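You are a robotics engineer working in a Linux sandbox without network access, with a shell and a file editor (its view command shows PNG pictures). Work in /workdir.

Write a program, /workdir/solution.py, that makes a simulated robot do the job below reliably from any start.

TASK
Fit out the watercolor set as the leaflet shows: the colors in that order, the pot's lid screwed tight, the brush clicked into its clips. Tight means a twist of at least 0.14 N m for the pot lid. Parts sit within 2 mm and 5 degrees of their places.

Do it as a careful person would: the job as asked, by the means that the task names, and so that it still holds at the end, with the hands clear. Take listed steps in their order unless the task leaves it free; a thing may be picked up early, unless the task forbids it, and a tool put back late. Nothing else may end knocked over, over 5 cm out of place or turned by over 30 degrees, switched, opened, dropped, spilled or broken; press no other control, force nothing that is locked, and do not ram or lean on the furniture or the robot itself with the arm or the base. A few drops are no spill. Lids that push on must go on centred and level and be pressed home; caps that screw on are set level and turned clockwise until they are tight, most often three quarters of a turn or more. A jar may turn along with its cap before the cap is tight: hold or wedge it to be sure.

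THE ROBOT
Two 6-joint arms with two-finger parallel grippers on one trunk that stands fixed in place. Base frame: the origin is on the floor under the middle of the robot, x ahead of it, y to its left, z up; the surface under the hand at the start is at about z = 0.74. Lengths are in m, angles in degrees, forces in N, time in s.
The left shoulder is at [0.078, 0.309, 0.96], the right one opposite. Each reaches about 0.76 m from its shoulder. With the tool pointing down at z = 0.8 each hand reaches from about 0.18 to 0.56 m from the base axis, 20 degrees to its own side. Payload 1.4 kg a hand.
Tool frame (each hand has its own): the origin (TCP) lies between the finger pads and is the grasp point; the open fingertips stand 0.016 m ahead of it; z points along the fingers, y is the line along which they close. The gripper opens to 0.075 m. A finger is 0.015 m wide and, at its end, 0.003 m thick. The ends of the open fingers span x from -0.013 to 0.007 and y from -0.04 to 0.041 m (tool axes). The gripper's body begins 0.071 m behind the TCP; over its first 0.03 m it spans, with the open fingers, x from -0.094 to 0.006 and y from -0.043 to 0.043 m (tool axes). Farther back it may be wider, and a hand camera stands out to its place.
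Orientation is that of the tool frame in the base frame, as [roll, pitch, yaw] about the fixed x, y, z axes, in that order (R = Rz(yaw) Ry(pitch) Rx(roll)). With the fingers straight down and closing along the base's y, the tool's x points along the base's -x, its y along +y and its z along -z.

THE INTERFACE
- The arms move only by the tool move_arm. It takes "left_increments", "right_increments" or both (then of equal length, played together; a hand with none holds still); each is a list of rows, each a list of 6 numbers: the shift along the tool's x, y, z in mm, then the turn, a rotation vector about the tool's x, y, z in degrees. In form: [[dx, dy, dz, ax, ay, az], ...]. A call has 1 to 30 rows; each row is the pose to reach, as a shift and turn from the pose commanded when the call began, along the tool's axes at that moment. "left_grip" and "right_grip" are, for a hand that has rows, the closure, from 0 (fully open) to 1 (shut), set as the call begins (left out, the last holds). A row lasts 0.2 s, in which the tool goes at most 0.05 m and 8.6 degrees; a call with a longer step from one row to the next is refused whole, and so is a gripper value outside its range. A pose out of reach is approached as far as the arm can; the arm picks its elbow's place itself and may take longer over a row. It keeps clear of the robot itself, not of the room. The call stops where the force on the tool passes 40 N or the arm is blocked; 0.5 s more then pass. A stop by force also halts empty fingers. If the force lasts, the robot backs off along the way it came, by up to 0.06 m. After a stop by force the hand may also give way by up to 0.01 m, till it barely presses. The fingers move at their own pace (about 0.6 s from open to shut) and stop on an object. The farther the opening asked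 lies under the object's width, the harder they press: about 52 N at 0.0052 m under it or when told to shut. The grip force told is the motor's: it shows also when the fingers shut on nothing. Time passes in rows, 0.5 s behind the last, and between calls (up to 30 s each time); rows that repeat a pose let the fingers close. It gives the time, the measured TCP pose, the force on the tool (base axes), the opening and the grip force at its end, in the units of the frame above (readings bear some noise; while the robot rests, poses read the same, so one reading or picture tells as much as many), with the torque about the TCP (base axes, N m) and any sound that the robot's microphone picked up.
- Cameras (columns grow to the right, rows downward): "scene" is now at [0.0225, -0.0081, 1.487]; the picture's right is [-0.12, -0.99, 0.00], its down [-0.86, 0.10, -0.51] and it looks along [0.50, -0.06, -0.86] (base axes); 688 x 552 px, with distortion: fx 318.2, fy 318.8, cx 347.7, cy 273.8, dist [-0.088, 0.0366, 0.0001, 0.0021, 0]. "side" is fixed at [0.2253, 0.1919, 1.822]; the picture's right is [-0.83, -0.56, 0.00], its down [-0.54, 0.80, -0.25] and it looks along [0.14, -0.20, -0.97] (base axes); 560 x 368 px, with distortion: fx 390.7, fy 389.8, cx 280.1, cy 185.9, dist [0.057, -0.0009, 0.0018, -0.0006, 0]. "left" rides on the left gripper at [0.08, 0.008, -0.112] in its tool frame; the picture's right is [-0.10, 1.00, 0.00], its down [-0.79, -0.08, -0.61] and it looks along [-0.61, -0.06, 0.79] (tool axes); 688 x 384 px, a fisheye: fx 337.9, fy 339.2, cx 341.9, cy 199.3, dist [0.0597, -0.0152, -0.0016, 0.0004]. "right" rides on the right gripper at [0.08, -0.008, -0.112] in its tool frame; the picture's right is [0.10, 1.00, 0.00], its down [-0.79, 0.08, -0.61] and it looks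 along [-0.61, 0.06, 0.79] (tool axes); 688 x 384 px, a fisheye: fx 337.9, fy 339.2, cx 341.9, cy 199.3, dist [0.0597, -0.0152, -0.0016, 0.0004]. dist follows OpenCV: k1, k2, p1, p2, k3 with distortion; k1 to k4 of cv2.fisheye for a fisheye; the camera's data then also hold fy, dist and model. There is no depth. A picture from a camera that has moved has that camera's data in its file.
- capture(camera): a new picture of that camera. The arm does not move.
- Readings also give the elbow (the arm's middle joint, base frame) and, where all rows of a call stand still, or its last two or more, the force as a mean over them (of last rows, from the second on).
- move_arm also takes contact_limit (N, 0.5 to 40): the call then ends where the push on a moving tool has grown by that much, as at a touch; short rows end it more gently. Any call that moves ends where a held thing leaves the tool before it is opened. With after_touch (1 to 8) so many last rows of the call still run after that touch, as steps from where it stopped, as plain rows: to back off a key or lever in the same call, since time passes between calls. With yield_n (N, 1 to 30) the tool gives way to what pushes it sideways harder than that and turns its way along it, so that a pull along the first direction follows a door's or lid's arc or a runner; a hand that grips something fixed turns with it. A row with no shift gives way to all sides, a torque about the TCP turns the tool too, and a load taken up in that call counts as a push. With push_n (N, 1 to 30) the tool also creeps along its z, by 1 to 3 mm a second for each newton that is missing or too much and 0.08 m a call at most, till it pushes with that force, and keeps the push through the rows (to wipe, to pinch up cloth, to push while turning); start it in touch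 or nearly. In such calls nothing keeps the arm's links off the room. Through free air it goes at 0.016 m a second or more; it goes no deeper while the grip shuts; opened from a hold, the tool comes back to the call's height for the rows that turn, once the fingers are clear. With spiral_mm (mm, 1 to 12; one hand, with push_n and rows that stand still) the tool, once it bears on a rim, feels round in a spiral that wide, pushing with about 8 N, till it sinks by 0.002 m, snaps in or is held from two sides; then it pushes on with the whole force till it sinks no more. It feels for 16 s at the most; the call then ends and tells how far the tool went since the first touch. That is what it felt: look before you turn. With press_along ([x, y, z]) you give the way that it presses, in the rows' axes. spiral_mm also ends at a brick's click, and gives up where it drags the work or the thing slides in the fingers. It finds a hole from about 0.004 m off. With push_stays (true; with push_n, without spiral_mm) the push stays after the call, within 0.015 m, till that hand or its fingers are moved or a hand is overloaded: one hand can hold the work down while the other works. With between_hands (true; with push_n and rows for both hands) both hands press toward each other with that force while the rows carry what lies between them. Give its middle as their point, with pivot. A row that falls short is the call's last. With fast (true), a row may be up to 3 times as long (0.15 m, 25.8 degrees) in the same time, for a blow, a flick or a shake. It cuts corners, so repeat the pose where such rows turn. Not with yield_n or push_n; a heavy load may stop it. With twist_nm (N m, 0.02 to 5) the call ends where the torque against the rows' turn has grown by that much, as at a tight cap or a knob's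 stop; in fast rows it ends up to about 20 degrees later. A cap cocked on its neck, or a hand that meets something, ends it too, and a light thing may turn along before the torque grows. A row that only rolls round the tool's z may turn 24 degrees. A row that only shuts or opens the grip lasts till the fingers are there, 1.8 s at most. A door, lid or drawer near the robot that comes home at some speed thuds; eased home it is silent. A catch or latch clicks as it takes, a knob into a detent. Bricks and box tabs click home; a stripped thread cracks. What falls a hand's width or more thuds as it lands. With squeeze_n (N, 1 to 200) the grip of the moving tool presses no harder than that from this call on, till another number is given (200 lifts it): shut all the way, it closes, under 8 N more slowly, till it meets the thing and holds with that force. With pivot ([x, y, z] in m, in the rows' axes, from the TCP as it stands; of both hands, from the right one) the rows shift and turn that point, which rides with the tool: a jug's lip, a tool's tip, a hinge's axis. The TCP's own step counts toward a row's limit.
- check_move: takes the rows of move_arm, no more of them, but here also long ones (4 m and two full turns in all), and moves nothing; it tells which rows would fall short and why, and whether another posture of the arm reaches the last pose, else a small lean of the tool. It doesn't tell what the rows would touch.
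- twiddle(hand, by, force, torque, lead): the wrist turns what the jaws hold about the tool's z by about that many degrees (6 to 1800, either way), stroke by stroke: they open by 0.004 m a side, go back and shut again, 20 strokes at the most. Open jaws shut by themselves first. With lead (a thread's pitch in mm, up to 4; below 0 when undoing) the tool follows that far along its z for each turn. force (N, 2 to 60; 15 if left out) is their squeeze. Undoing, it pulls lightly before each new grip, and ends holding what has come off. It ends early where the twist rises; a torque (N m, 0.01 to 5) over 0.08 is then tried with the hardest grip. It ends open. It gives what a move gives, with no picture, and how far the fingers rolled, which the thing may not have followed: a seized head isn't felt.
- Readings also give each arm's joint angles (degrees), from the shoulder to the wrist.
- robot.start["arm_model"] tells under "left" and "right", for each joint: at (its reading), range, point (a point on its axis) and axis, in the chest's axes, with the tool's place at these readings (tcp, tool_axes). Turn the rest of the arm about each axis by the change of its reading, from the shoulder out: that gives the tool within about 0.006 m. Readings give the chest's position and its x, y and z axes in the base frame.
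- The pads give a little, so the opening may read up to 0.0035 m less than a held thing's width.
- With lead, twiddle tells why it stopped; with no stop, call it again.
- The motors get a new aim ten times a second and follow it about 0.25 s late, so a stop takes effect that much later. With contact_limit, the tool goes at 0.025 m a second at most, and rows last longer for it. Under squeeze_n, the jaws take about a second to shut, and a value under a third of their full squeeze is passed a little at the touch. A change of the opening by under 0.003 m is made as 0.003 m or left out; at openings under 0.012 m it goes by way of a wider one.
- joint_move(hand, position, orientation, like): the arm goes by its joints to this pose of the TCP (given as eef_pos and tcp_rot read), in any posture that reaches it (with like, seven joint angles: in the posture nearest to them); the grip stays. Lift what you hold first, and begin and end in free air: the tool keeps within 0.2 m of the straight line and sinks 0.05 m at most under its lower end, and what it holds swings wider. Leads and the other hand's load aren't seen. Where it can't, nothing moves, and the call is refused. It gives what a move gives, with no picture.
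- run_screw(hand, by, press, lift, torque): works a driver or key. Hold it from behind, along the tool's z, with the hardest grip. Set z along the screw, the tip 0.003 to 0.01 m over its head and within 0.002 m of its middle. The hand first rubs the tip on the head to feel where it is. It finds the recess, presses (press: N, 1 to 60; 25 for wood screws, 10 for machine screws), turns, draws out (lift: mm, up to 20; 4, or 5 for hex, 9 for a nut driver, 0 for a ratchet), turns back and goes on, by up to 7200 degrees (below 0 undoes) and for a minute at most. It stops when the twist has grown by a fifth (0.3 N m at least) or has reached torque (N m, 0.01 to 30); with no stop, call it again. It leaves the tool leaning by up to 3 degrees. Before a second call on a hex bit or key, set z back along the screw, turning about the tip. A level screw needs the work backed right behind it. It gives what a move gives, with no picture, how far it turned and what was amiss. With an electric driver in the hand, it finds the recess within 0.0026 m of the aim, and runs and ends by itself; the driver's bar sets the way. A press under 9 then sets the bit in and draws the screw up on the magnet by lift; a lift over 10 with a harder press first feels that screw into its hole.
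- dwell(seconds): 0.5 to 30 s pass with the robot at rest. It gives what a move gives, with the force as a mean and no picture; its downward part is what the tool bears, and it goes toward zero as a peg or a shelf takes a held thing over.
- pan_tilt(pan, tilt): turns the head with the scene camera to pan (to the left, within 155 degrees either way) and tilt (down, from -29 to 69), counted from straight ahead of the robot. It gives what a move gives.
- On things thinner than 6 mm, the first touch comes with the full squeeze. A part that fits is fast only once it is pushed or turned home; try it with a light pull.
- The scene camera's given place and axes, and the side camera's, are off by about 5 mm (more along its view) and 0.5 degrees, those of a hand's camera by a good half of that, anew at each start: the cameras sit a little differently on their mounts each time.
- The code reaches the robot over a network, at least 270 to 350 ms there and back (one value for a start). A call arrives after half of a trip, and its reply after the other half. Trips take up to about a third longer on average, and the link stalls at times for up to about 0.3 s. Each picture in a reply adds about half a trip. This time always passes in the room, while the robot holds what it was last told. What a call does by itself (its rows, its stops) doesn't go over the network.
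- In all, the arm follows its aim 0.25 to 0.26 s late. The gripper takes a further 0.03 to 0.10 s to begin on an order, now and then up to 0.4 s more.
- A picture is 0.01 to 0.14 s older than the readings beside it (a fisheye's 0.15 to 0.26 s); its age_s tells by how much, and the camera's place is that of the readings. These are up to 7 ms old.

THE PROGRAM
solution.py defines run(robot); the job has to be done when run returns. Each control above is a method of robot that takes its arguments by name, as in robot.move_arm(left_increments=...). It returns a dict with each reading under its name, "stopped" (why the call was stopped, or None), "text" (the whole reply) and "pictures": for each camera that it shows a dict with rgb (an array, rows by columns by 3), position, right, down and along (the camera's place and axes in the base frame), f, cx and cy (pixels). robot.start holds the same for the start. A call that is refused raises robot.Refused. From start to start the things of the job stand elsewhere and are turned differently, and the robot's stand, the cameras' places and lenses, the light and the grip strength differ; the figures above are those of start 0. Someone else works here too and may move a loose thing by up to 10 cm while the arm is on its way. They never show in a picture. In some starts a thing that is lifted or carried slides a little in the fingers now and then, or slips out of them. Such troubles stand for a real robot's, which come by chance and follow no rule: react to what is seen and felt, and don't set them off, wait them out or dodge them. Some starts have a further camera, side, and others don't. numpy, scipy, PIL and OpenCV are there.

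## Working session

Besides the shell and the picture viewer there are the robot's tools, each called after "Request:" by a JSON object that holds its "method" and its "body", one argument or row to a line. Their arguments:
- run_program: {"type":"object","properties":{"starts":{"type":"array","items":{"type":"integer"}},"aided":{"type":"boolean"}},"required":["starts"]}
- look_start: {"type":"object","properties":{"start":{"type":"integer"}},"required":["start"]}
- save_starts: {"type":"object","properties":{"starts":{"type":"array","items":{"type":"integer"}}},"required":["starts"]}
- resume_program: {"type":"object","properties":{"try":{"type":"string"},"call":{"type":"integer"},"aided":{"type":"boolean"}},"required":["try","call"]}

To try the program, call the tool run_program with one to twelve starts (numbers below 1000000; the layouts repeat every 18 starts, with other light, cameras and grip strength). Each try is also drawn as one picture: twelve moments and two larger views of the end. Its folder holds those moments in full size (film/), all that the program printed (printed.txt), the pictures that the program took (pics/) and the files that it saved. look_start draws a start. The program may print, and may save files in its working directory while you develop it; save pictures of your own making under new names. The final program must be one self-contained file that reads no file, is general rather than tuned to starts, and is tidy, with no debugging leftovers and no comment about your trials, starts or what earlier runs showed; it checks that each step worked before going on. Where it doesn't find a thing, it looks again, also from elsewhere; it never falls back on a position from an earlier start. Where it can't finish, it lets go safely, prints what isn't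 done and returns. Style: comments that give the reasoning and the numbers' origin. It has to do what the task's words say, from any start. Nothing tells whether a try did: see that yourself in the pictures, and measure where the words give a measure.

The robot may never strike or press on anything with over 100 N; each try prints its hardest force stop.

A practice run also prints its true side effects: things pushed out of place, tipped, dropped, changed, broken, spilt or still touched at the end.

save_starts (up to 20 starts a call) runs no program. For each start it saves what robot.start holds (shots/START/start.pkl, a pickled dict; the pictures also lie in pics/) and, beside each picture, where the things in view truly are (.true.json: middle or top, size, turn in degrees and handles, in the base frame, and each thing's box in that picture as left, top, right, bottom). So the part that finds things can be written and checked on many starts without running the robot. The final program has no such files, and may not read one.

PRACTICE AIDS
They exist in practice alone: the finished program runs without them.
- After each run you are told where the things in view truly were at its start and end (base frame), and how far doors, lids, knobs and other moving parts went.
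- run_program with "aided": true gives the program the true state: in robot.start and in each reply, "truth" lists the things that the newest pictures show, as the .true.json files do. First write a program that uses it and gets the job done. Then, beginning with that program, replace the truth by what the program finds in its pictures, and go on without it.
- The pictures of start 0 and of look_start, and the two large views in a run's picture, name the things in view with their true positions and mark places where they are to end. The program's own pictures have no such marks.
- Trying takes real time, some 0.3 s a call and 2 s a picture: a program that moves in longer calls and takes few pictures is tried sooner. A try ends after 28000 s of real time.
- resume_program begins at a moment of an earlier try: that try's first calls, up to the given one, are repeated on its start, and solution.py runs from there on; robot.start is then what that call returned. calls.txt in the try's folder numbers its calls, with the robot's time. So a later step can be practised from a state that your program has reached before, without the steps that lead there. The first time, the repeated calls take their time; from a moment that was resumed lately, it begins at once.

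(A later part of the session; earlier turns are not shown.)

View /workdir/tmp/a.png

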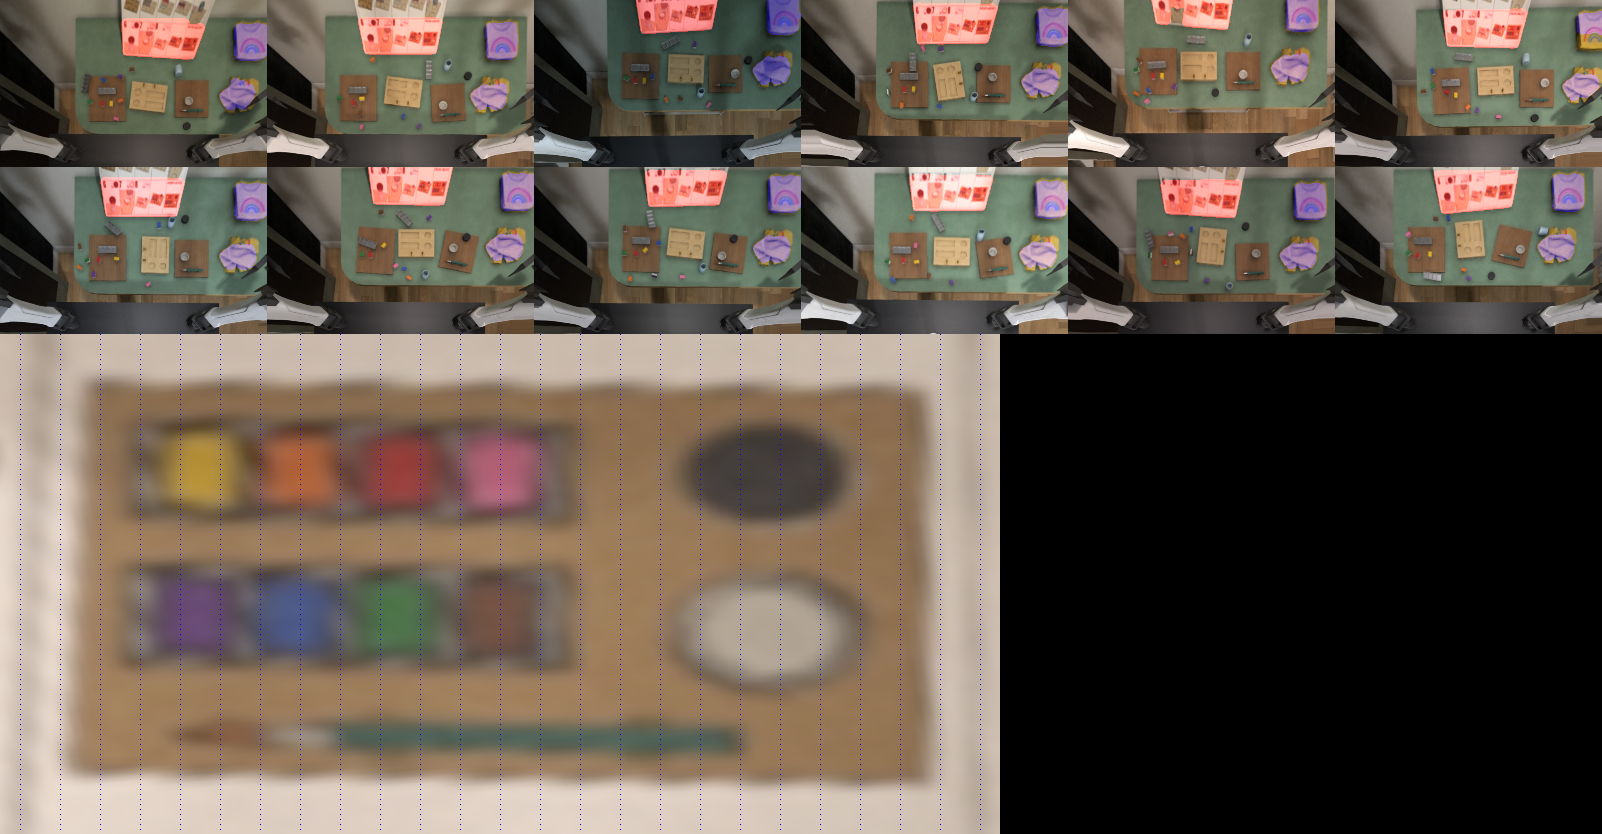

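```bash
cd /workdir && ls -la . src dev | head -80 && cat build.py && cat src/p1_base.py src/p2_shape.py
```

```text
.:
total 48
drwxr-xr-x  9 agent agent 4096 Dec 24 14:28 .
drwxr-xr-x 22 root  root  4096 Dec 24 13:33 ..
-rw-r--r--  1 agent agent  264 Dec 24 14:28 build.py
drwxr-xr-x  3 agent agent 4096 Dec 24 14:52 dev
drwxr-xr-x  2 agent agent 4096 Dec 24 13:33 pics
drwxr-xr-x 22 agent agent 4096 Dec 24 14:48 runs
drwxr-xr-x 20 agent agent 4096 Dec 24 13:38 shots
-rw-r--r--  1 agent agent 1389 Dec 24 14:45 solution.py
drwxr-xr-x  2 agent agent 4096 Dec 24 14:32 src
drwxr-xr-x  3 agent agent 4096 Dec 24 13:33 start0
drwxr-xr-x  2 agent agent 4096 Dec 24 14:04 tmp

dev:
total 196
drwxr-xr-x 3 agent agent  4096 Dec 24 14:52 .
drwxr-xr-x 9 agent agent  4096 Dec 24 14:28 ..
drwxr-xr-x 2 agent agent  4096 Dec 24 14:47 __pycache__
-rw-r--r-- 1 agent agent  4982 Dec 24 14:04 blk0.py
-rw-r--r-- 1 agent agent  3144 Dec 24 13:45 kin0.py
-rw-r--r-- 1 agent agent 54065 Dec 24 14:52 lib.py
-rw-r--r-- 1 agent agent   840 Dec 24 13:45 mont.py
-rw-r--r-- 1 agent agent  1853 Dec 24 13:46 t1.py
-rw-r--r-- 1 agent agent  2067 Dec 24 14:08 t10.py
-rw-r--r-- 1 agent agent  1425 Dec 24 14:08 t11.py
-rw-r--r-- 1 agent agent   610 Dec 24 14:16 t12.py
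-rw-r--r-- 1 agent agent   331 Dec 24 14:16 t13.py
-rw-r--r-- 1 agent agent   997 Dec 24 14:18 t14.py
-rw-r--r-- 1 agent agent  3063 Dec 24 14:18 t15.py
-rw-r--r-- 1 agent agent   782 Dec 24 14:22 t16.py
-rw-r--r-- 1 agent agent  1094 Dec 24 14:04 t2.py
-rw-r--r-- 1 agent agent   534 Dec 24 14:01 t3.py
-rw-r--r-- 1 agent agent   852 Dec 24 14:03 t4.py
-rw-r--r-- 1 agent agent   896 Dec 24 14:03 t5.py
-rw-r--r-- 1 agent agent  1900 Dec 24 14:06 t6.py
-rw-r--r-- 1 agent agent   607 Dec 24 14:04 t7.py
-rw-r--r-- 1 agent agent  3261 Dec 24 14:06 t8.py
-rw-r--r-- 1 agent agent  3638 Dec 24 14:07 t9.py
-rw-r--r-- 1 agent agent  1438 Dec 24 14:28 u1.py
-rw-r--r-- 1 agent agent  1675 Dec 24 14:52 u10.py
-rw-r--r-- 1 agent agent  1177 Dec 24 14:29 u2.py
-rw-r--r-- 1 agent agent  1870 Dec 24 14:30 u3.py
-rw-r--r-- 1 agent agent   929 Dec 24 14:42 u4.py
-rw-r--r-- 1 agent agent   277 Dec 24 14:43 u5.py
-rw-r--r-- 1 agent agent  4490 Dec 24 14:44 u6.py
-rw-r--r-- 1 agent agent   859 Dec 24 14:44 u7.py
-rw-r--r-- 1 agent agent   697 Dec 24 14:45 u8.py
-rw-r--r-- 1 agent agent  1086 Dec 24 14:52 u9.py
-rw-r--r-- 1 agent agent  2596 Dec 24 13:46 vis0.py

src:
total 76
drwxr-xr-x 2 agent agent  4096 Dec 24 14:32 .
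drwxr-xr-x 9 agent agent  4096 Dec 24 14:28 ..
-rw-r--r-- 1 agent agent  8308 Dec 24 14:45 p1_base.py
-rw-r--r-- 1 agent agent 13689 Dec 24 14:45 p2_shape.py
-rw-r--r-- 1 agent agent  3611 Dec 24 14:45 p3_models.py
-rw-r--r-- 1 agent agent  3905 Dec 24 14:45 p4_find.py
-rw-r--r-- 1 agent agent  4074 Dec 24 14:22 p5_kin.py
-rw-r--r-- 1 agent agent  8902 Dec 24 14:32 p6_arm.py
-rw-r--r-- 1 agent agent  6153 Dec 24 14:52 p7_terrain.py
-rw-r--r-- 1 agent agent  5409 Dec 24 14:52 p8_bench.py
import glob,sys
parts=sorted(glob.glob('/workdir/src/p*.py'))
s='\n\n\n'.join(open(p).read().strip('\n') for p in parts)+'\n'
open('/workdir/dev/lib.py','w').write(s)
if len(sys.argv)>1: open('/workdir/solution.py','w').write(s)
print(len(s.splitlines()),'lines')
from copy import copy
from functools import cached_property

import cv2
import numpy as np
from scipy.optimize import least_squares, linear_sum_assignment
from scipy.spatial import ConvexHull
from scipy.spatial.transform import Rotation

inv = np.linalg.inv
rad = np.radians
MM = 0.001
TABLE = 0.74                # the table's height; the calibration makes it exact
UP = np.array([0.0, 0.0, 1.0])
SIDE = {"left": 1, "right": -1}


class Trouble(Exception):
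    """A step didn't work out. The hand is safe; the caller may look again and retry."""


# ----------------------------------------------------------------------------
# Rigid motions, as 4 x 4 matrices
# ----------------------------------------------------------------------------

def pose(rotation=None, position=(0, 0, 0)):
    T = np.eye(4)
    if rotation is not None:
        T[:3, :3] = rotation
    T[:3, 3] = position
    return T


def shift(x, y=None, z=None):
    return pose(None, x if y is None else (x, y, z))


def turn(axis, angle):
    """Turn about a coordinate axis (0, 1, 2) by an angle or an array of angles (radians)."""
    angle = np.asarray(angle, float)
    T = np.zeros(angle.shape + (4, 4))
    i, j = (axis + 1) % 3, (axis + 2) % 3
    T[..., axis, axis] = T[..., 3, 3] = 1
    T[..., i, i] = T[..., j, j] = np.cos(angle)
    T[..., j, i] = np.sin(angle)
    T[..., i, j] = -np.sin(angle)
    return T


def rx(degrees):
    return turn(0, rad(degrees))


def ry(degrees):
    return turn(1, rad(degrees))


def rz(degrees):
    return turn(2, rad(degrees))


def from_twist(v):
    return pose(Rotation.from_rotvec(v[3:6]).as_matrix(), v[:3])


def to_twist(T):
    return np.r_[T[:3, 3], Rotation.from_matrix(T[:3, :3]).as_rotvec()]


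def adjoint(T):
    """Carries twists from a frame at T into the frame that T is given in."""
    R = T[:3, :3]
    return np.block([[R, np.cross(np.eye(3), T[:3, 3]) @ R], [np.zeros((3, 3)), R]])


def apply(T, points):
    return np.asarray(points) @ np.swapaxes(T[..., :3, :3], -1, -2) + T[..., None, :3, 3].reshape(
        T.shape[:-2] + (1,) * (np.ndim(points) > 1) + (3,))


def unit(v):
    return v / (np.linalg.norm(v, axis=-1, keepdims=True) + 1e-12)


def about(point, T):
    """The motion T, taken about a point in place of the origin."""
    return shift(point) @ T @ shift(-np.asarray(point))


def heading(v):
    return np.degrees(np.arctan2(v[..., 1], v[..., 0]))


def angle_between(a, b):
    return np.degrees(np.arccos(np.clip(np.sum(unit(a) * unit(b), -1), -1, 1)))


def levelled(T):
    """The same pose with its z axis set upright."""
    axis = np.cross(T[:3, 2], UP)
    fix = Rotation.from_rotvec(unit(axis) * rad(angle_between(T[:3, 2], UP))).as_matrix()
    return pose(fix @ T[:3, :3], T[:3, 3])


def sigmas(shift_mm, turn_deg):
    """Six standard deviations of a pose, from one or three of each kind."""
    return np.r_[np.broadcast_to(shift_mm, 3) * MM, rad(np.broadcast_to(turn_deg, 3))]


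DOWN = pose(np.diag([-1.0, 1.0, -1.0]))     # fingers down, camera on the -x side


def hand_pose(position, yaw, pitch=0.0, roll=0.0):
    """Fingers down, then leaning by pitch toward the heading yaw, then rolled about their axis."""
    return shift(position) @ rz(yaw) @ ry(-pitch) @ DOWN @ rz(roll)


# ----------------------------------------------------------------------------
# Pictures
# ----------------------------------------------------------------------------

class Picture:
    """A picture with its lens. `T` is the best estimate of the camera's pose."""

    def __init__(self, data):
        self.rgb = np.asarray(data["rgb"])[:, :, :3]
        self.height, self.width = self.rgb.shape[:2]
        u, _, v = np.linalg.svd(np.array([data["right"], data["down"], data["along"]], float).T)
        self.T = pose(u @ v, data["position"])
        self.K = np.array([[data["f"], 0, data["cx"]], [0, data.get("fy", data["f"]), data["cy"]], [0, 0, 1]], float)
        self.fisheye = data.get("model") == "fisheye"
        self.dist = np.array(data.get("dist", [0.0] * 5), float)
        self.smooth = cv2.GaussianBlur(self.rgb.astype(np.float32), (0, 0), 0.6)
        self.robot = []             # (pose in the camera's frame, Solid) of the fingers
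        self.border = np.zeros((self.height, self.width), np.uint8)     # 1 where the gripper's body shows

    def pixels(self, points):
        """Pixels of points given in the camera's frame."""
        x, y, z = points[..., 0], points[..., 1], points[..., 2]
        k = self.dist
        if self.fisheye:
            r = np.hypot(x, y) + 1e-12
            theta = np.arctan2(r, z)
            t = np.minimum(theta * theta, 3.0)
            gain = theta * (1 + t * (k[0] + t * (k[1] + t * (k[2] + t * k[3])))) / r
            a, b = gain * x, gain * y
        else:
            z = np.maximum(z, 0.01)
            x, y = x / z, y / z
            t = np.minimum(x * x + y * y, 3.0)
            gain = 1 + t * (k[0] + t * (k[1] + t * k[4]))
            a = gain * x + 2 * k[2] * x * y + k[3] * (t + 2 * x * x)
            b = gain * y + 2 * k[3] * x * y + k[2] * (t + 2 * y * y)
        return np.stack([self.K[0, 0] * a + self.K[0, 2], self.K[1, 1] * b + self.K[1, 2]], -1)

    def project(self, points):
        """Pixels of points given in the base frame."""
        return self.pixels(apply(inv(self.T), points))

    def rays(self, pixels):
        """Directions in the base frame."""
        undistort = cv2.fisheye.undistortPoints if self.fisheye else cv2.undistortPoints
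        flat = undistort(np.asarray(pixels, float).reshape(-1, 1, 2), self.K, self.dist).reshape(-1, 2)
        return unit(np.c_[flat, np.ones(len(flat))]) @ self.T[:3, :3].T

    def on_level(self, pixels, z):
        """Where the pixels' rays meet the level z."""
        d = self.rays(pixels)
        return self.T[:3, 3] + d * ((z - self.T[2, 3]) / np.minimum(d[:, 2], -0.02))[:, None]

    def shows(self, pixels, margin=3):
        u, v = np.round(pixels[..., 0]).astype(int), np.round(pixels[..., 1]).astype(int)
        inside = (u >= margin) & (u < self.width - margin) & (v >= margin) & (v < self.height - margin)
        return inside & (self.border[np.clip(v, 0, self.height - 1), np.clip(u, 0, self.width - 1)] == 0)

    def worth(self, spots, T=None):
        """How well a hand's camera (where it was, or at T) shows each spot: 1 from 0.25 m straight above."""
        T = self.T if T is None else T
        pixels = self.pixels(apply(inv(T), spots))
        sight = T[:3, 3] - spots
        distance = np.linalg.norm(sight, axis=-1)
        in_view = self.shows(pixels, 20) & (sample(self.open_view, pixels) > 0.5)
        return in_view * sight[:, 2] / distance * 0.25 / np.maximum(distance, 0.2)

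    @cached_property
    def open_view(self):
        """1 at the pixels that don't show the gripper."""
        mask = self.border.copy()
        for T, solid in self.robot:
            self.cover(apply(T, solid.outline), mask, grow=3)
        return (mask == 0).astype(np.float32)

    @cached_property
    def grain(self):
        """Edge strength (0 to 1) times the cosine and sine of twice its direction, for each pixel."""
        light = np.log(cv2.GaussianBlur(self.smooth, (0, 0), 0.8) + 15)
        gx, gy = (cv2.Sobel(light, cv2.CV_32F, dx, 1 - dx) / 8 for dx in (1, 0))
        xx, yy, xy = (gx * gx).sum(2), (gy * gy).sum(2), (gx * gy).sum(2)
        return np.dstack([xx - yy, 2 * xy]) / (xx + yy + 0.05 ** 2)[..., None]

    def cover(self, points, mask, grow=0):
        """Marks the convex hull of points (camera's frame) in a mask."""
        hull = cv2.convexHull(np.round(np.clip(self.pixels(points), -2000, 2000) * 8).astype(np.int32))
        cv2.fillConvexPoly(mask, hull, 1, shift=3)
        if grow:
            cv2.polylines(mask, [hull], True, 1, 2 * grow, shift=3)
        return mask


def sample(image, pixels, method=cv2.INTER_LINEAR):
    """The image's values at pixels (any shape, last axis u, v)."""
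    flat = pixels.reshape(-1, 2).astype(np.float32)
    count = len(flat)
    grid = np.resize(flat, (count // 512 + 1, 512, 2))      # remap wants a 2-D map of modest size
    values = cv2.remap(image, grid, None, method, borderMode=cv2.BORDER_REPLICATE)
    return values.reshape(-1, *image.shape[2:])[:count].reshape(pixels.shape[:-1] + image.shape[2:])
# ----------------------------------------------------------------------------
# Shapes: the edges that a camera sees, and the solids that hide and obstruct
# ----------------------------------------------------------------------------

class Solid:
    """The convex hull of some corners."""

    def __init__(self, corners):
        self.corners = np.asarray(corners, float)
        hull = ConvexHull(self.corners)
        self.planes = np.unique(hull.equations.round(6), axis=0)
        ends = self.corners[hull.simplices]
        steps = np.linspace(0, 1, 4)[:, None, None, None]
        self.outline = (ends + steps * (np.roll(ends, 1, 1) - ends)).reshape(-1, 3)

    def hides(self, eye, points, margin):
        """Does the line of sight pass through the solid, grown by margin, before it gets to the point?"""
        at_eye = eye @ self.planes[:, :3].T + self.planes[:, 3] - margin
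        at_point = points @ self.planes[:, :3].T + self.planes[:, 3] - margin
        fall = at_eye - at_point
        crossing = at_eye / np.where(np.abs(fall) < 1e-9, 1e-9, fall)
        enter = np.where(fall > -1e-9, crossing, 0).max(-1)
        leave = np.where(fall <= -1e-9, crossing, 1).min(-1)
        return enter < leave


def box(x, y, z):
    """A box from three ranges in mm."""
    return Solid(np.array([(a, b, c) for a in x for b in y for c in z]) * MM)


def drum(*rings):
    """A round solid about z from (radius, z) pairs in mm."""
    a = np.arange(16) * np.pi / 8
    return Solid(np.vstack([np.c_[r * np.cos(a), r * np.sin(a), 0 * a + z] for r, z in rings]) * MM)


class Shape:
    """A thing's model. Edges are sampled as points, each with its direction and its two faces."""

    OPEN = (0, 0, 0, 1, 1, 0)

    def __init__(self, *solids):
        self.solids = list(solids)
        self.screens = []           # solids that hide some of the thing's own edges
        self.samples = []
        self.cones = []

    def edge(self, points, along, wings, normals, kind, window=OPEN):
        """wings reach from the edge across each face. kind is 1 for a ridge, -1 for a groove and 0 for
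        a soft bend, seen only in outline. An edge in a hollow is seen through window: its middle,
        half sizes and whether it is round."""
        columns = [points, along, *wings, *normals, [kind], window]
        self.samples.append(np.hstack([np.broadcast_to(c, (len(points), np.shape(c)[-1])) for c in columns]))

    def sweep(self, profile, kinds, half=None, centre=(0, 0), step=2.5):
        """Carries a profile of (outward, z) pairs round an axis, or round a rectangle of the given half
        sizes (all mm). The profile runs up the outside, inward over the top and down into any hollow.
        kinds has a sign for each of its bends: ^ ridge, v groove or change of colour, ~ soft, . unseen."""
        profile, centre = np.array(profile, float), np.r_[centre, 0.0]
        runs = unit(np.diff(profile, axis=0))
        for i, kind in enumerate(kinds, 1):
            if kind == ".":
                continue
            r, z = profile[i]
            base, out = self.ring(r, half, step)
            window = self.OPEN
            rim = np.flatnonzero(profile[:i, 1] == profile[:i, 1].max())[-1]
            if z < profile[rim, 1] - 0.5:
                size = profile[rim, 0] + np.array(half or (0, 0))
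                window = np.r_[np.r_[centre + UP * profile[rim, 1], size] * MM, half is None]
            wings = [(out * dr + UP * dz) * MM for dr, dz in profile[[i - 1, i + 1]] - profile[i]]
            normals = [out * dz - UP * dr for dr, dz in runs[i - 1:i + 1]]
            self.edge((centre + base + UP * z) * MM, np.cross(UP, out), wings, normals, "v~^".index(kind) - 1, window)
        for (r0, z0), (r1, z1) in zip(profile, profile[1:]):
            if z1 - z0 < 4:
                continue
            share = (np.arange(int((z1 - z0) / step) + 1) + 0.5) / (int((z1 - z0) / step) + 1)
            r, z = r0 + share * (r1 - r0), z0 + share * (z1 - z0)
            if half is None:
                for side in (-1, 1):
                    self.cones += [(a * MM, b * MM, (r1 - r0) / (z1 - z0), side) for a, b in zip(r, z)]
                continue
            for sx, sy in ((1, 1), (1, -1), (-1, 1), (-1, -1)):
                self.edge((centre + np.c_[sx * (half[0] + r), sy * (half[1] + r), z]) * MM, UP,
                          [(0, -2 * sy * half[1] * MM, 0), (-2 * sx * half[0] * MM, 0, 0)],
                          [(sx, 0, 0), (0, sy, 0)], 1)
        return self

    @staticmethod
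    def ring(r, half, step):
        """Points round a circle or a rectangle, and the outward direction at each."""
        if half is None:
            a = np.linspace(0, 2 * np.pi, max(8, int(2 * np.pi * r / step)), endpoint=False)
            out = np.c_[np.cos(a), np.sin(a), 0 * a]
            return out * r, out
        points, outs = [], []
        for axis, sign in ((0, 1), (1, 1), (0, -1), (1, -1)):
            out, reach = np.eye(3)[axis] * sign, half[1 - axis] + r - 1.5
            places = np.linspace(-reach, reach, int(2 * reach / step) + 1)
            points.append(out * (half[axis] + r) + places[:, None] * np.cross(UP, out))
            outs.append(np.tile(out, (len(places), 1)))
        return np.vstack(points), np.vstack(outs)

    @cached_property
    def table(self):
        return np.vstack(self.samples)

    def edges(self, eye, stride=1):
        """The edge points, their directions and whether each shows from the eye (or from each of many)."""
        table = self.table[::stride]
        points, along, kind, window = table[:, 0:3], table[:, 3:6], table[:, 18], table[:, 19:]
        sight = eye[..., None, :] - points
        first, second = ((sight * table[:, k:k + 3]).sum(-1) > 0 for k in (12, 15))
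        shown = np.where(kind > 0, first | second, np.where(kind < 0, first & second, first != second))
        rise = (window[:, 2] - points[:, 2]) / np.maximum(sight[..., 2], 1e-6)
        through = np.abs(points[:, :2] + rise[..., None] * sight[..., :2] - window[:, :2]) / window[:, 3:5]
        shown &= (window[:, 2] == 0) | (np.where(window[:, 5] > 0, np.hypot(*np.moveaxis(through, -1, 0)),
                                                 through.max(-1)) < 0.96)
        points, along = np.broadcast_to(points, sight.shape), np.broadcast_to(along, sight.shape)
        if self.cones:
            # A cone's outline lies where the line of sight grazes it.
            r, z, slope, side = np.array(self.cones)[::stride].T
            x, y, height = (eye[..., k, None] for k in range(3))
            cosine = (r + slope * (height - z)) / (np.hypot(x, y) + 1e-9)
            a = np.arctan2(y, x) + side * np.arccos(np.clip(cosine, -1, 1))
            points = np.concatenate([points, np.stack([r * np.cos(a), r * np.sin(a), z + 0 * a], -1)], -2)
            along = np.concatenate([along, unit(np.stack([slope * np.cos(a), slope * np.sin(a), 1 + 0 * a], -1))], -2)
            shown = np.concatenate([shown, np.abs(cosine) < 0.8], -1)
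        return points, along, shown


# ----------------------------------------------------------------------------
# Fitting shapes to pictures
# ----------------------------------------------------------------------------

def edge_pixels(picture, T, points, along):
    """The pixels of edge points of a thing at T (camera's frame), and the edge's normal at each."""
    pixels = picture.pixels(apply(T, points))
    way = unit(picture.pixels(apply(T, points + 0.1 * MM * along)) - pixels)
    return pixels, np.stack([-way[..., 1], way[..., 0]], -1)


def likeness(shape, poses, picture, blur=1.0, stride=2):
    """For each of many poses, how well the picture's edges run along the shape's (-1 to 1)."""
    grain = cv2.GaussianBlur(picture.grain, (0, 0), blur) * picture.open_view[..., None]
    scores = []
    for batch in np.array_split(inv(picture.T) @ poses, len(poses) // 500 + 1):
        points, along, shown = shape.edges(inv(batch)[:, :3, 3], stride)
        pixels, normal = edge_pixels(picture, batch, points, along)
        found = sample(grain, pixels) * picture.shows(pixels)[..., None]
        match = found[..., 0] * (2 * normal[..., 0] ** 2 - 1) + found[..., 1] * 2 * normal[..., 0] * normal[..., 1]
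        scores.append((match * shown).sum(-1) / (shown.sum(-1) + 1))
    return np.concatenate(scores)


def find_edges(shape, T, picture, radius, screens):
    """Looks across each visible edge of a thing at T for the picture's edge, within radius pixels.
    Returns the edge points, the pixels found, the normals there, the contrasts and the weights."""
    seen = inv(picture.T) @ T
    eye = inv(seen)[:3, 3]
    points, along, shown = shape.edges(eye)
    pixels, normal = edge_pixels(picture, seen, points, along)
    shown = shown & picture.shows(pixels)

    # An edge beside a face that shows only 1 to 3 pixels wide blurs into its neighbour.
    weight = np.ones(len(points))
    table, count = shape.table, len(shape.table)
    for wing, face in ((6, 12), (9, 15)):
        across = picture.pixels(apply(seen, table[:, :3] + table[:, wing:wing + 3])) - pixels[:count]
        width = np.abs((across * normal[:count]).sum(-1))
        facing = ((eye - table[:, :3]) * table[:, face:face + 3]).sum(-1) > 0
        weight[:count][facing & (width > 0.8) & (width < 2.8) & (table[:, 18] != 0)] = 0.25

    others = [(inv(seen) @ where, solid) for where, solid in picture.robot]
    others += [(inv(T) @ where, solid) for where, solid in screens] + [(np.eye(4), s) for s in shape.screens]
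    for where, solid in others:
        back = inv(where)
        shown[shown] = ~solid.hides(apply(back, eye), apply(back, points[shown]), 0.8 * MM)
    points, pixels, normal, weight = points[shown], pixels[shown], normal[shown], weight[shown]
    if not len(points):
        return points, pixels, normal, weight, weight

    steps = np.arange(-radius - 1, radius + 1.1, 0.5)
    beside = np.array([-1.5, 0, 1.5])[:, None, None, None] * (normal[:, None, ::-1] * [1, -1])
    profile = sample(picture.smooth, pixels[:, None] + steps[:, None] * normal[:, None] + beside,
                     cv2.INTER_CUBIC).mean(0)
    contrast = np.linalg.norm(profile[:, :-2] - profile[:, 2:], axis=-1) / (profile.mean((1, 2))[:, None] + 10)
    steps = steps[1:-1]
    peak = np.pad((contrast[:, 1:-1] >= contrast[:, :-2]) & (contrast[:, 1:-1] > contrast[:, 2:]), ((0, 0), (1, 1)))
    best = np.clip((peak * np.sqrt(contrast) * np.exp(-0.5 * (steps / (0.7 * radius)) ** 2)).argmax(1), 1, len(steps) - 2)
    rows = np.arange(len(best))
    before, top, after = (contrast[rows, best + k] for k in (-1, 0, 1))
    offset = steps[best] + np.clip(0.25 * (before - after) / np.minimum(before - 2 * top + after, -1e-9), -0.5, 0.5)
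    return points, pixels + offset[:, None] * normal, normal, top * peak[rows, best], weight


class Fit:
    """Fits a shape's pose to its edges in several pictures.

    prior is a pose and its information matrix (for twists in the thing's frame). Each picture's
    camera may be off by wobble; the pose that results is the one that suits the last picture.
    support is the share of visible edge points that have an edge within a pixel, seen their number."""

    def __init__(self, shape, T, pictures, prior, radii=(5, 3, 2, 2), screens=(), wobble=sigmas(0.7, 0.15)):
        count = len(pictures)
        slack = np.zeros((count, 6))
        for radius in radii:
            found = [find_edges(shape, T @ from_twist(s), p, radius, screens) for p, s in zip(pictures, slack)]
            for _ in range(3):
                A = np.diag(np.r_[np.zeros(6), np.tile(wobble ** -2.0, count)])
                A[:6, :6] = prior[1]
                b = -A @ np.r_[to_twist(inv(prior[0]) @ T), slack.ravel()]
                self.hits = []
                for i, (picture, (points, pixels, normal, contrast, weight)) in enumerate(zip(pictures, found)):
                    seen = inv(picture.T) @ T @ from_twist(slack[i])
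                    nudged = apply(seen, points + 0.01 * MM * np.r_[[np.zeros(3)], np.eye(3)][:, None])
                    miss = ((picture.pixels(nudged) - pixels) * normal).sum(-1)
                    slope = (miss[1:] - miss[0]).T / (0.01 * MM)
                    J, miss = np.c_[slope, np.cross(points, slope)], miss[0]
                    # Neighbouring points share their errors, hence the generous 0.8 pixels.
                    clear = np.clip(contrast / 0.08 - 0.3, 0, 1)
                    w = weight * clear / (1 + (miss / max(0.4, radius / 4)) ** 2) / 0.8 ** 2
                    for one in (0, 6 + 6 * i):
                        b[one:one + 6] -= J.T @ (w * miss)
                        for other in (0, 6 + 6 * i):
                            A[one:one + 6, other:other + 6] += J.T @ (w[:, None] * J)
                    self.hits.append((weight @ (clear * np.exp(-0.5 * (miss / 0.7) ** 2)), weight.sum()))
                step = np.linalg.solve(A, b)
                T, slack = T @ from_twist(step[:6]), slack + step[6:].reshape(-1, 6)
        self.T = T @ from_twist(slack[-1])
        last = np.c_[np.eye(6), np.zeros((6, 6 * count - 6)), np.eye(6)]
        self.spread = last @ inv(A) @ last.T
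        good, self.seen = np.sum(self.hits, 0)
        self.support = good / (self.seen + 5)


def loosely(T, shift_mm=30, turn_deg=30):
    """A prior round a pose."""
    return T, np.diag(sigmas(shift_mm, turn_deg) ** -2.0)


def grid(*axes):
    """Every combination of the values of the axes, one to a row."""
    return np.stack(np.meshgrid(*axes, indexing="ij"), -1).reshape(-1, len(axes))


def shifts(offsets):
    T = np.tile(np.eye(4), (len(offsets), 1, 1))
    T[:, :3, 3] = offsets
    return T
```

```bash
cd /workdir && cat src/p3_models.py src/p4_find.py src/p5_kin.py
```

```text
# ----------------------------------------------------------------------------
# The things of the job and the gripper, as measured in the hand cameras' pictures (mm)
# ----------------------------------------------------------------------------

POCKETS = ((-37.8, 43.9), (-37.8, -16.1))
POT_RECESS, DISH_RECESS = (66.0, 43.9), (66.0, -20.0)
CELLS = (-37.4, -12.5, 12.5, 37.4)
CLIPS = ((-28.0, -64.0), (36.0, -64.0))
BLOCK_TOP, BLOCK_FLOOR = 15.0, 10.3


def block_shape():
    clips = [box((x - 4, x + 4), (y - 8.3, y + 8.3), (BLOCK_TOP, 29.5)) for x, y in CLIPS]
    shape = Shape(box((-105, 105), (-80, 80), (0, BLOCK_TOP)), *clips)
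    shape.screens = clips
    shape.sweep([(-9, 0), (0, 0), (0, BLOCK_TOP), (-9, BLOCK_TOP)], "^^", (105, 80), step=4)
    hollow = np.array([(9, BLOCK_TOP), (0, BLOCK_TOP), (0, BLOCK_FLOOR), (-9, BLOCK_FLOOR)])
    for centre in POCKETS:
        shape.sweep(hollow, "^v", (53.7, 19.75), centre, step=4)
    shape.sweep(hollow + (19.8, 0), "^v", None, POT_RECESS, step=4)
    return shape.sweep(hollow + (21.9, 0), "^v", None, DISH_RECESS, step=4)


def rack_shape():
    shape = Shape(box((-53, 53), (-19, 19), (0, 13)))
    shape.sweep([(-5, 0.4), (0, 0.4), (0, 12.9), (-3, 12.9)], "^^", (52.6, 18.8), step=3)
    for x in CELLS:
        shape.sweep([(4, 12.9), (0, 12.9), (0, 7.3), (-8, 7.3)], "^v", (10.65, 15.9), (x, 0), step=3)
    return shape


# The edges are bevelled, so they show about 0.5 mm inside the solids.
BLOCK, RACK = block_shape(), rack_shape()
CAKE = Shape(box((-9.5, 9.5), (-15, 15), (0, 14))).sweep(
    [(-5, 0.5), (0, 0.5), (0, 8), (-0.66, 13.3), (-8, 13.3)], "^v^", (9.45, 14.85), step=2)
POT = Shape(drum((19, 0), (19, 46))).sweep(
    [(0, 0), (17.6, 0), (19.05, 2), (19.05, 35), (17.5, 36), (17.5, 45.8), (14.25, 45.8), (14.25, 4)], "~~..^^")
LID = Shape(drum((21.5, 0), (21.5, 13))).sweep([(10, 0.5), (21.5, 0.5), (21.2, 12.4), (0, 12.4)], "^^")
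DISH = Shape(drum((21, 0), (24, 19))).sweep(
    [(10, 0.7), (20.5, 0.7), (22.6, 13.7), (24, 18.1), (22.25, 18.1), (18.1, 3.1), (0, 3.1)], "^.^^v")
# The brush's z runs along it, from the middle of the handle toward the bristles.
BRUSH = Shape(drum((5, -50), (5, 50), (3.5, 80), (1, 89))).sweep(
    [(0, -50.3), (3, -50.3), (5, -47), (5, 50), (3.4, 69), (3.6, 74), (0.5, 89), (0, 89)], "~~vv..", step=1.8)

# A finger's sections in the hand's frame: z, x of its back, thickness. Its front is at x = 7.
FINGER = np.array([(15.85, -4.2, 2.75), (0, -18.1, 5.6), (-10.84, -24.6, 7.5), (-25, -34, 13.4), (-62, -80, 26)])


def finger_solids(side):
    def section(z, back, thickness):
        return [(x, side * y, z) for x in (7, back) for y in (0, thickness)]

    return [Solid(np.array(section(*a) + section(*b)) * MM) for a, b in zip(FINGER[[0, 2]], FINGER[[2, 4]])]


FINGER_SOLIDS = {side: finger_solids(side) for side in (-1, 1)}


def finger_shape(opening):
    """The outlines of both fingers near their tips, as the hand's camera sees them."""
    shape = Shape()
    for side in (-1, 1):
        z, back, thickness = FINGER[:4].T
        lines = [np.c_[0 * z + 7, side * (opening / MM / 2 + thickness), z]]
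        if opening > 0.05:
            lines.append(np.c_[back, 0 * z + side * opening / MM / 2, z])
        for line in lines:
            for a, b in zip(line, line[1:]):
                points = a + np.linspace(0.12, 0.88, 8)[:, None] * (b - a)
                shape.edge(points * MM, unit(b - a), [UP, UP], [-UP, -UP], 1)
        tip = np.tile((7, side * (opening / MM / 2 + 0.7), z[0]), (3, 1))
        shape.edge(tip * MM, (0, 1, 0), [UP, UP], [-UP, -UP], 1)
    return shape
# ----------------------------------------------------------------------------
# Finding things
# ----------------------------------------------------------------------------

def tones(rgb):
    """Log red over green, log green over blue and log lightness. Shadows hardly change the first two."""
    light = np.log(rgb + 3.0)
    return np.stack([light[..., 0] - light[..., 1], light[..., 1] - light[..., 2], light.mean(-1)], -1)


def best_poses(poses, scores, count, apart=8 * MM):
    """The best few poses that differ from one another."""
    chosen = []
    for i in np.argsort(-scores)[:400]:
        if all(np.linalg.norm(to_twist(inv(T) @ poses[i]) * [1, 1, 1, 0.02, 0.02, 0.02]) > apart for T in chosen):
            chosen.append(poses[i])
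        if len(chosen) == count:
            break
    return chosen


def lying_flat(T, slide_mm=30, spin_deg=30):
    """A prior for a thing that lies flat at the height of T."""
    return T, np.diag(sigmas((slide_mm, slide_mm, 0.3), (0.1, 0.1, spin_deg)) ** -2.0)


def block_in_scene(picture):
    """The block's pose from the head's picture, or None: a light wooden rectangle on the green table."""
    cell = 5 * MM
    xs, ys = np.arange(0.12, 0.9, cell), np.arange(-0.5, 0.5, cell)
    plan = tones(sample(picture.smooth, picture.project(grid(xs, ys, [TABLE + BLOCK_TOP * MM])))).reshape(len(xs), -1, 3)
    plan = plan - np.median(plan[plan[..., 0] < np.percentile(plan[..., 0], 25)], 0)
    wood = ((plan[..., 0] > 0.2) & (plan[..., 1] > 0)) * (1 + np.clip(plan[..., 2], -0.6, 0.6))
    offsets = grid(np.arange(-32, 33) * cell, np.arange(-32, 33) * cell, [0])
    yaws, maps = np.arange(0, 180, 5), []
    for yaw in yaws:
        beyond = (np.abs(apply(rz(-yaw), offsets)[:, :2]) - (0.105, 0.08)).max(1).reshape(65, 65)
        ring = (beyond > 0) & (beyond < 0.02)
        maps.append(cv2.filter2D(wood, -1, (beyond <= 0) / (beyond <= 0).sum() - ring / ring.sum()))
    best, fits = np.max(maps, 0), []
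    for _ in range(3):
        i, j = np.unravel_index(best.argmax(), best.shape)
        rough = shift(xs[i], ys[j], TABLE) @ rz(yaws[np.argmax(np.array(maps)[:, i, j])])
        best[max(i - 16, 0):i + 16, max(j - 16, 0):j + 16] = -1
        for T in (rough, rough @ rz(180)):
            fits.append(Fit(BLOCK, T, [picture], lying_flat(T), (4, 3, 2, 2), wobble=sigmas(0.01, 0.01)))
    fit = max(fits, key=lambda f: f.support)
    return fit if fit.support > 0.2 else None


def block_in_view(picture, T, doubt):
    """Fits the block, thought to be at T, in a hand's picture whose direction is off by up to doubt degrees."""
    turns = rad(grid(*(np.arange(-doubt, doubt + 0.1, step) for step in (1, 1, 2))))
    poses = picture.T @ np.array([from_twist(np.r_[0, 0, 0, v]) for v in turns]) @ inv(picture.T) @ T
    fits = [Fit(BLOCK, guess, [picture], loosely(guess, 20, 4), (10, 7, 5, 3, 2, 2), wobble=sigmas(0.01, 0.01))
            for guess in best_poses(poses, likeness(BLOCK, poses, picture, blur=3, stride=3), 3)]
    return max(fits, key=lambda f: f.support)


def lens_from_fingers(lens, views):
    """The camera's pose in the hand's frame, from (picture, opening) pairs that show empty fingers."""
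    poses = shifts(grid(*[np.arange(-6, 6.1, 1.0) * MM] * 3))
    pictures = [copy(picture) for picture, _ in views]
    for picture in pictures:
        picture.T, picture.robot, picture.open_view = lens, [], 1 - picture.border.astype(np.float32)
    shapes = [finger_shape(opening) for _, opening in views]
    T = poses[np.argmax(sum(likeness(s, poses, p, blur=1.5, stride=1) for s, p in zip(shapes, pictures)))]
    start, information = np.eye(4), np.diag(sigmas(2.5, 0.2) ** -2.0)
    for shape, picture in zip(shapes, pictures):
        fit = Fit(shape, T, [picture], (start, information), (3, 2, 2), wobble=sigmas(0.1, 0.01))
        T = start = fit.T
        information = inv(fit.spread)
    return inv(T) @ lens
# ----------------------------------------------------------------------------
# Kinematics: a turning base, three parallel hinges, a wrist yaw and a roll
# ----------------------------------------------------------------------------

class Kinematics:
    """The arm as its motors reckon it. Angles are radians; arrays of poses or angles are fine."""

    MIDDLE = rad([0, 0, 90, 0, 90, 0])      # upper arm upright, forearm and tool straight ahead

    def __init__(self, model, chest):
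        moving = [0, 1, 3, 4, 5, 6]         # the third joint of the readings is a dummy
        at = rad(np.array(model["at"])[moving])
        self.low, self.high = rad(np.array(model["range"])[moving]).T
        points, axes = np.array(model["point"])[moving] + chest, unit(np.array(model["axis"])[moving])
        # Carry the joints to the middle posture, where the links' measures can be read off.
        T = np.eye(4)
        for i in range(6):
            point, axis = points[i].copy(), axes[i].copy()
            points[i], axes[i] = apply(T, point), T[:3, :3] @ axis
            T = T @ about(point, from_twist(np.r_[0, 0, 0, axis * (self.MIDDLE[i] - at[i])]))
        tcp = apply(T, np.array(model["tcp"]) + chest)
        self.sign = np.sign([axes[0, 2], axes[1, 1], axes[2, 1], axes[3, 1], axes[4, 2], axes[5, 0]])
        self.foot = np.array([points[0, 0], points[1:5, 1].mean(), points[1, 2]])
        self.shoulder = points[1, 0] - points[0, 0]
        self.upper = points[2, 2] - points[1, 2]
        self.fore = (points[3] - points[2]) * [1, 0, 1]
        self.wrist = points[4, 0] - points[3, 0]
        self.tool = shift(tcp[0] - points[4, 0], 0, tcp[2] - points[5, 2]) @ ry(90)

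    def frames(self, q):
        """The frames of the six joints, then of the tool."""
        a = np.moveaxis((np.asarray(q) - self.MIDDLE) * self.sign, -1, 0)
        links = (self.foot, (self.shoulder, 0, 0), (0, 0, self.upper), self.fore, (self.wrist, 0, 0), (0, 0, 0))
        T, out = np.eye(4), []
        for link, axis, angle in zip(links, (2, 1, 1, 1, 2, 0), a):
            T = T @ shift(link) @ turn(axis, angle)
            out.append(T)
        return out + [T @ self.tool]

    def forward(self, q):
        return self.frames(q)[-1]

    def jacobian(self, q):
        F = self.frames(q)
        axes = np.array([T[:3, axis] for T, axis in zip(F, (2, 1, 1, 1, 2, 0))]) * self.sign[:, None]
        levers = F[-1][:3, 3] - np.array([T[:3, 3] for T in F[:6]])
        return np.vstack([np.cross(axes, levers).T, axes.T])

    def inverse(self, T):
        """Joint angles with the elbow up; NaN where the pose is out of reach."""
        W = T @ inv(self.tool)
        w = W[..., :3, 3] - self.foot
        base = np.arctan2(w[..., 1], w[..., 0])
        R = turn(2, -base) @ W
        pitch = np.arctan2(-R[..., 2, 0], R[..., 0, 0])
        yaw = np.arcsin(np.clip(R[..., 1, 0], -1, 1))
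        R = turn(2, -yaw) @ turn(1, -pitch) @ R
        roll = np.arctan2(R[..., 2, 1], R[..., 1, 1])
        x = np.hypot(w[..., 0], w[..., 1]) - self.shoulder - self.wrist * np.cos(pitch)
        z = w[..., 2] + self.wrist * np.sin(pitch)
        fore, crank = np.linalg.norm(self.fore), np.arctan2(self.fore[0], self.fore[2])
        cosine = (x * x + z * z - self.upper ** 2 - fore ** 2) / (2 * self.upper * fore)
        bend = np.arccos(np.where(np.abs(cosine) <= 1, cosine, np.nan))
        lift = np.arctan2(x, z) - np.arctan2(fore * np.sin(bend), self.upper + fore * np.cos(bend))
        elbow = bend - crank
        return np.stack([base, lift, elbow, pitch - lift - elbow, yaw, roll], -1) * self.sign + self.MIDDLE

    def room(self, q):
        """Degrees to the nearest end of a joint. Near the stretched elbow (14 degrees) small steps
        of the tool take great turns of the joints, so the elbow's end is put at 24 degrees."""
        low = np.maximum(self.low, rad([-95, -60, 24, -88, 15, -118]))
        high = np.minimum(self.high, rad([95, 118, 165, 88, 165, 118]))
        return np.nan_to_num(np.degrees(np.minimum(q - low, high - q).min(-1)), nan=-99.0)
```

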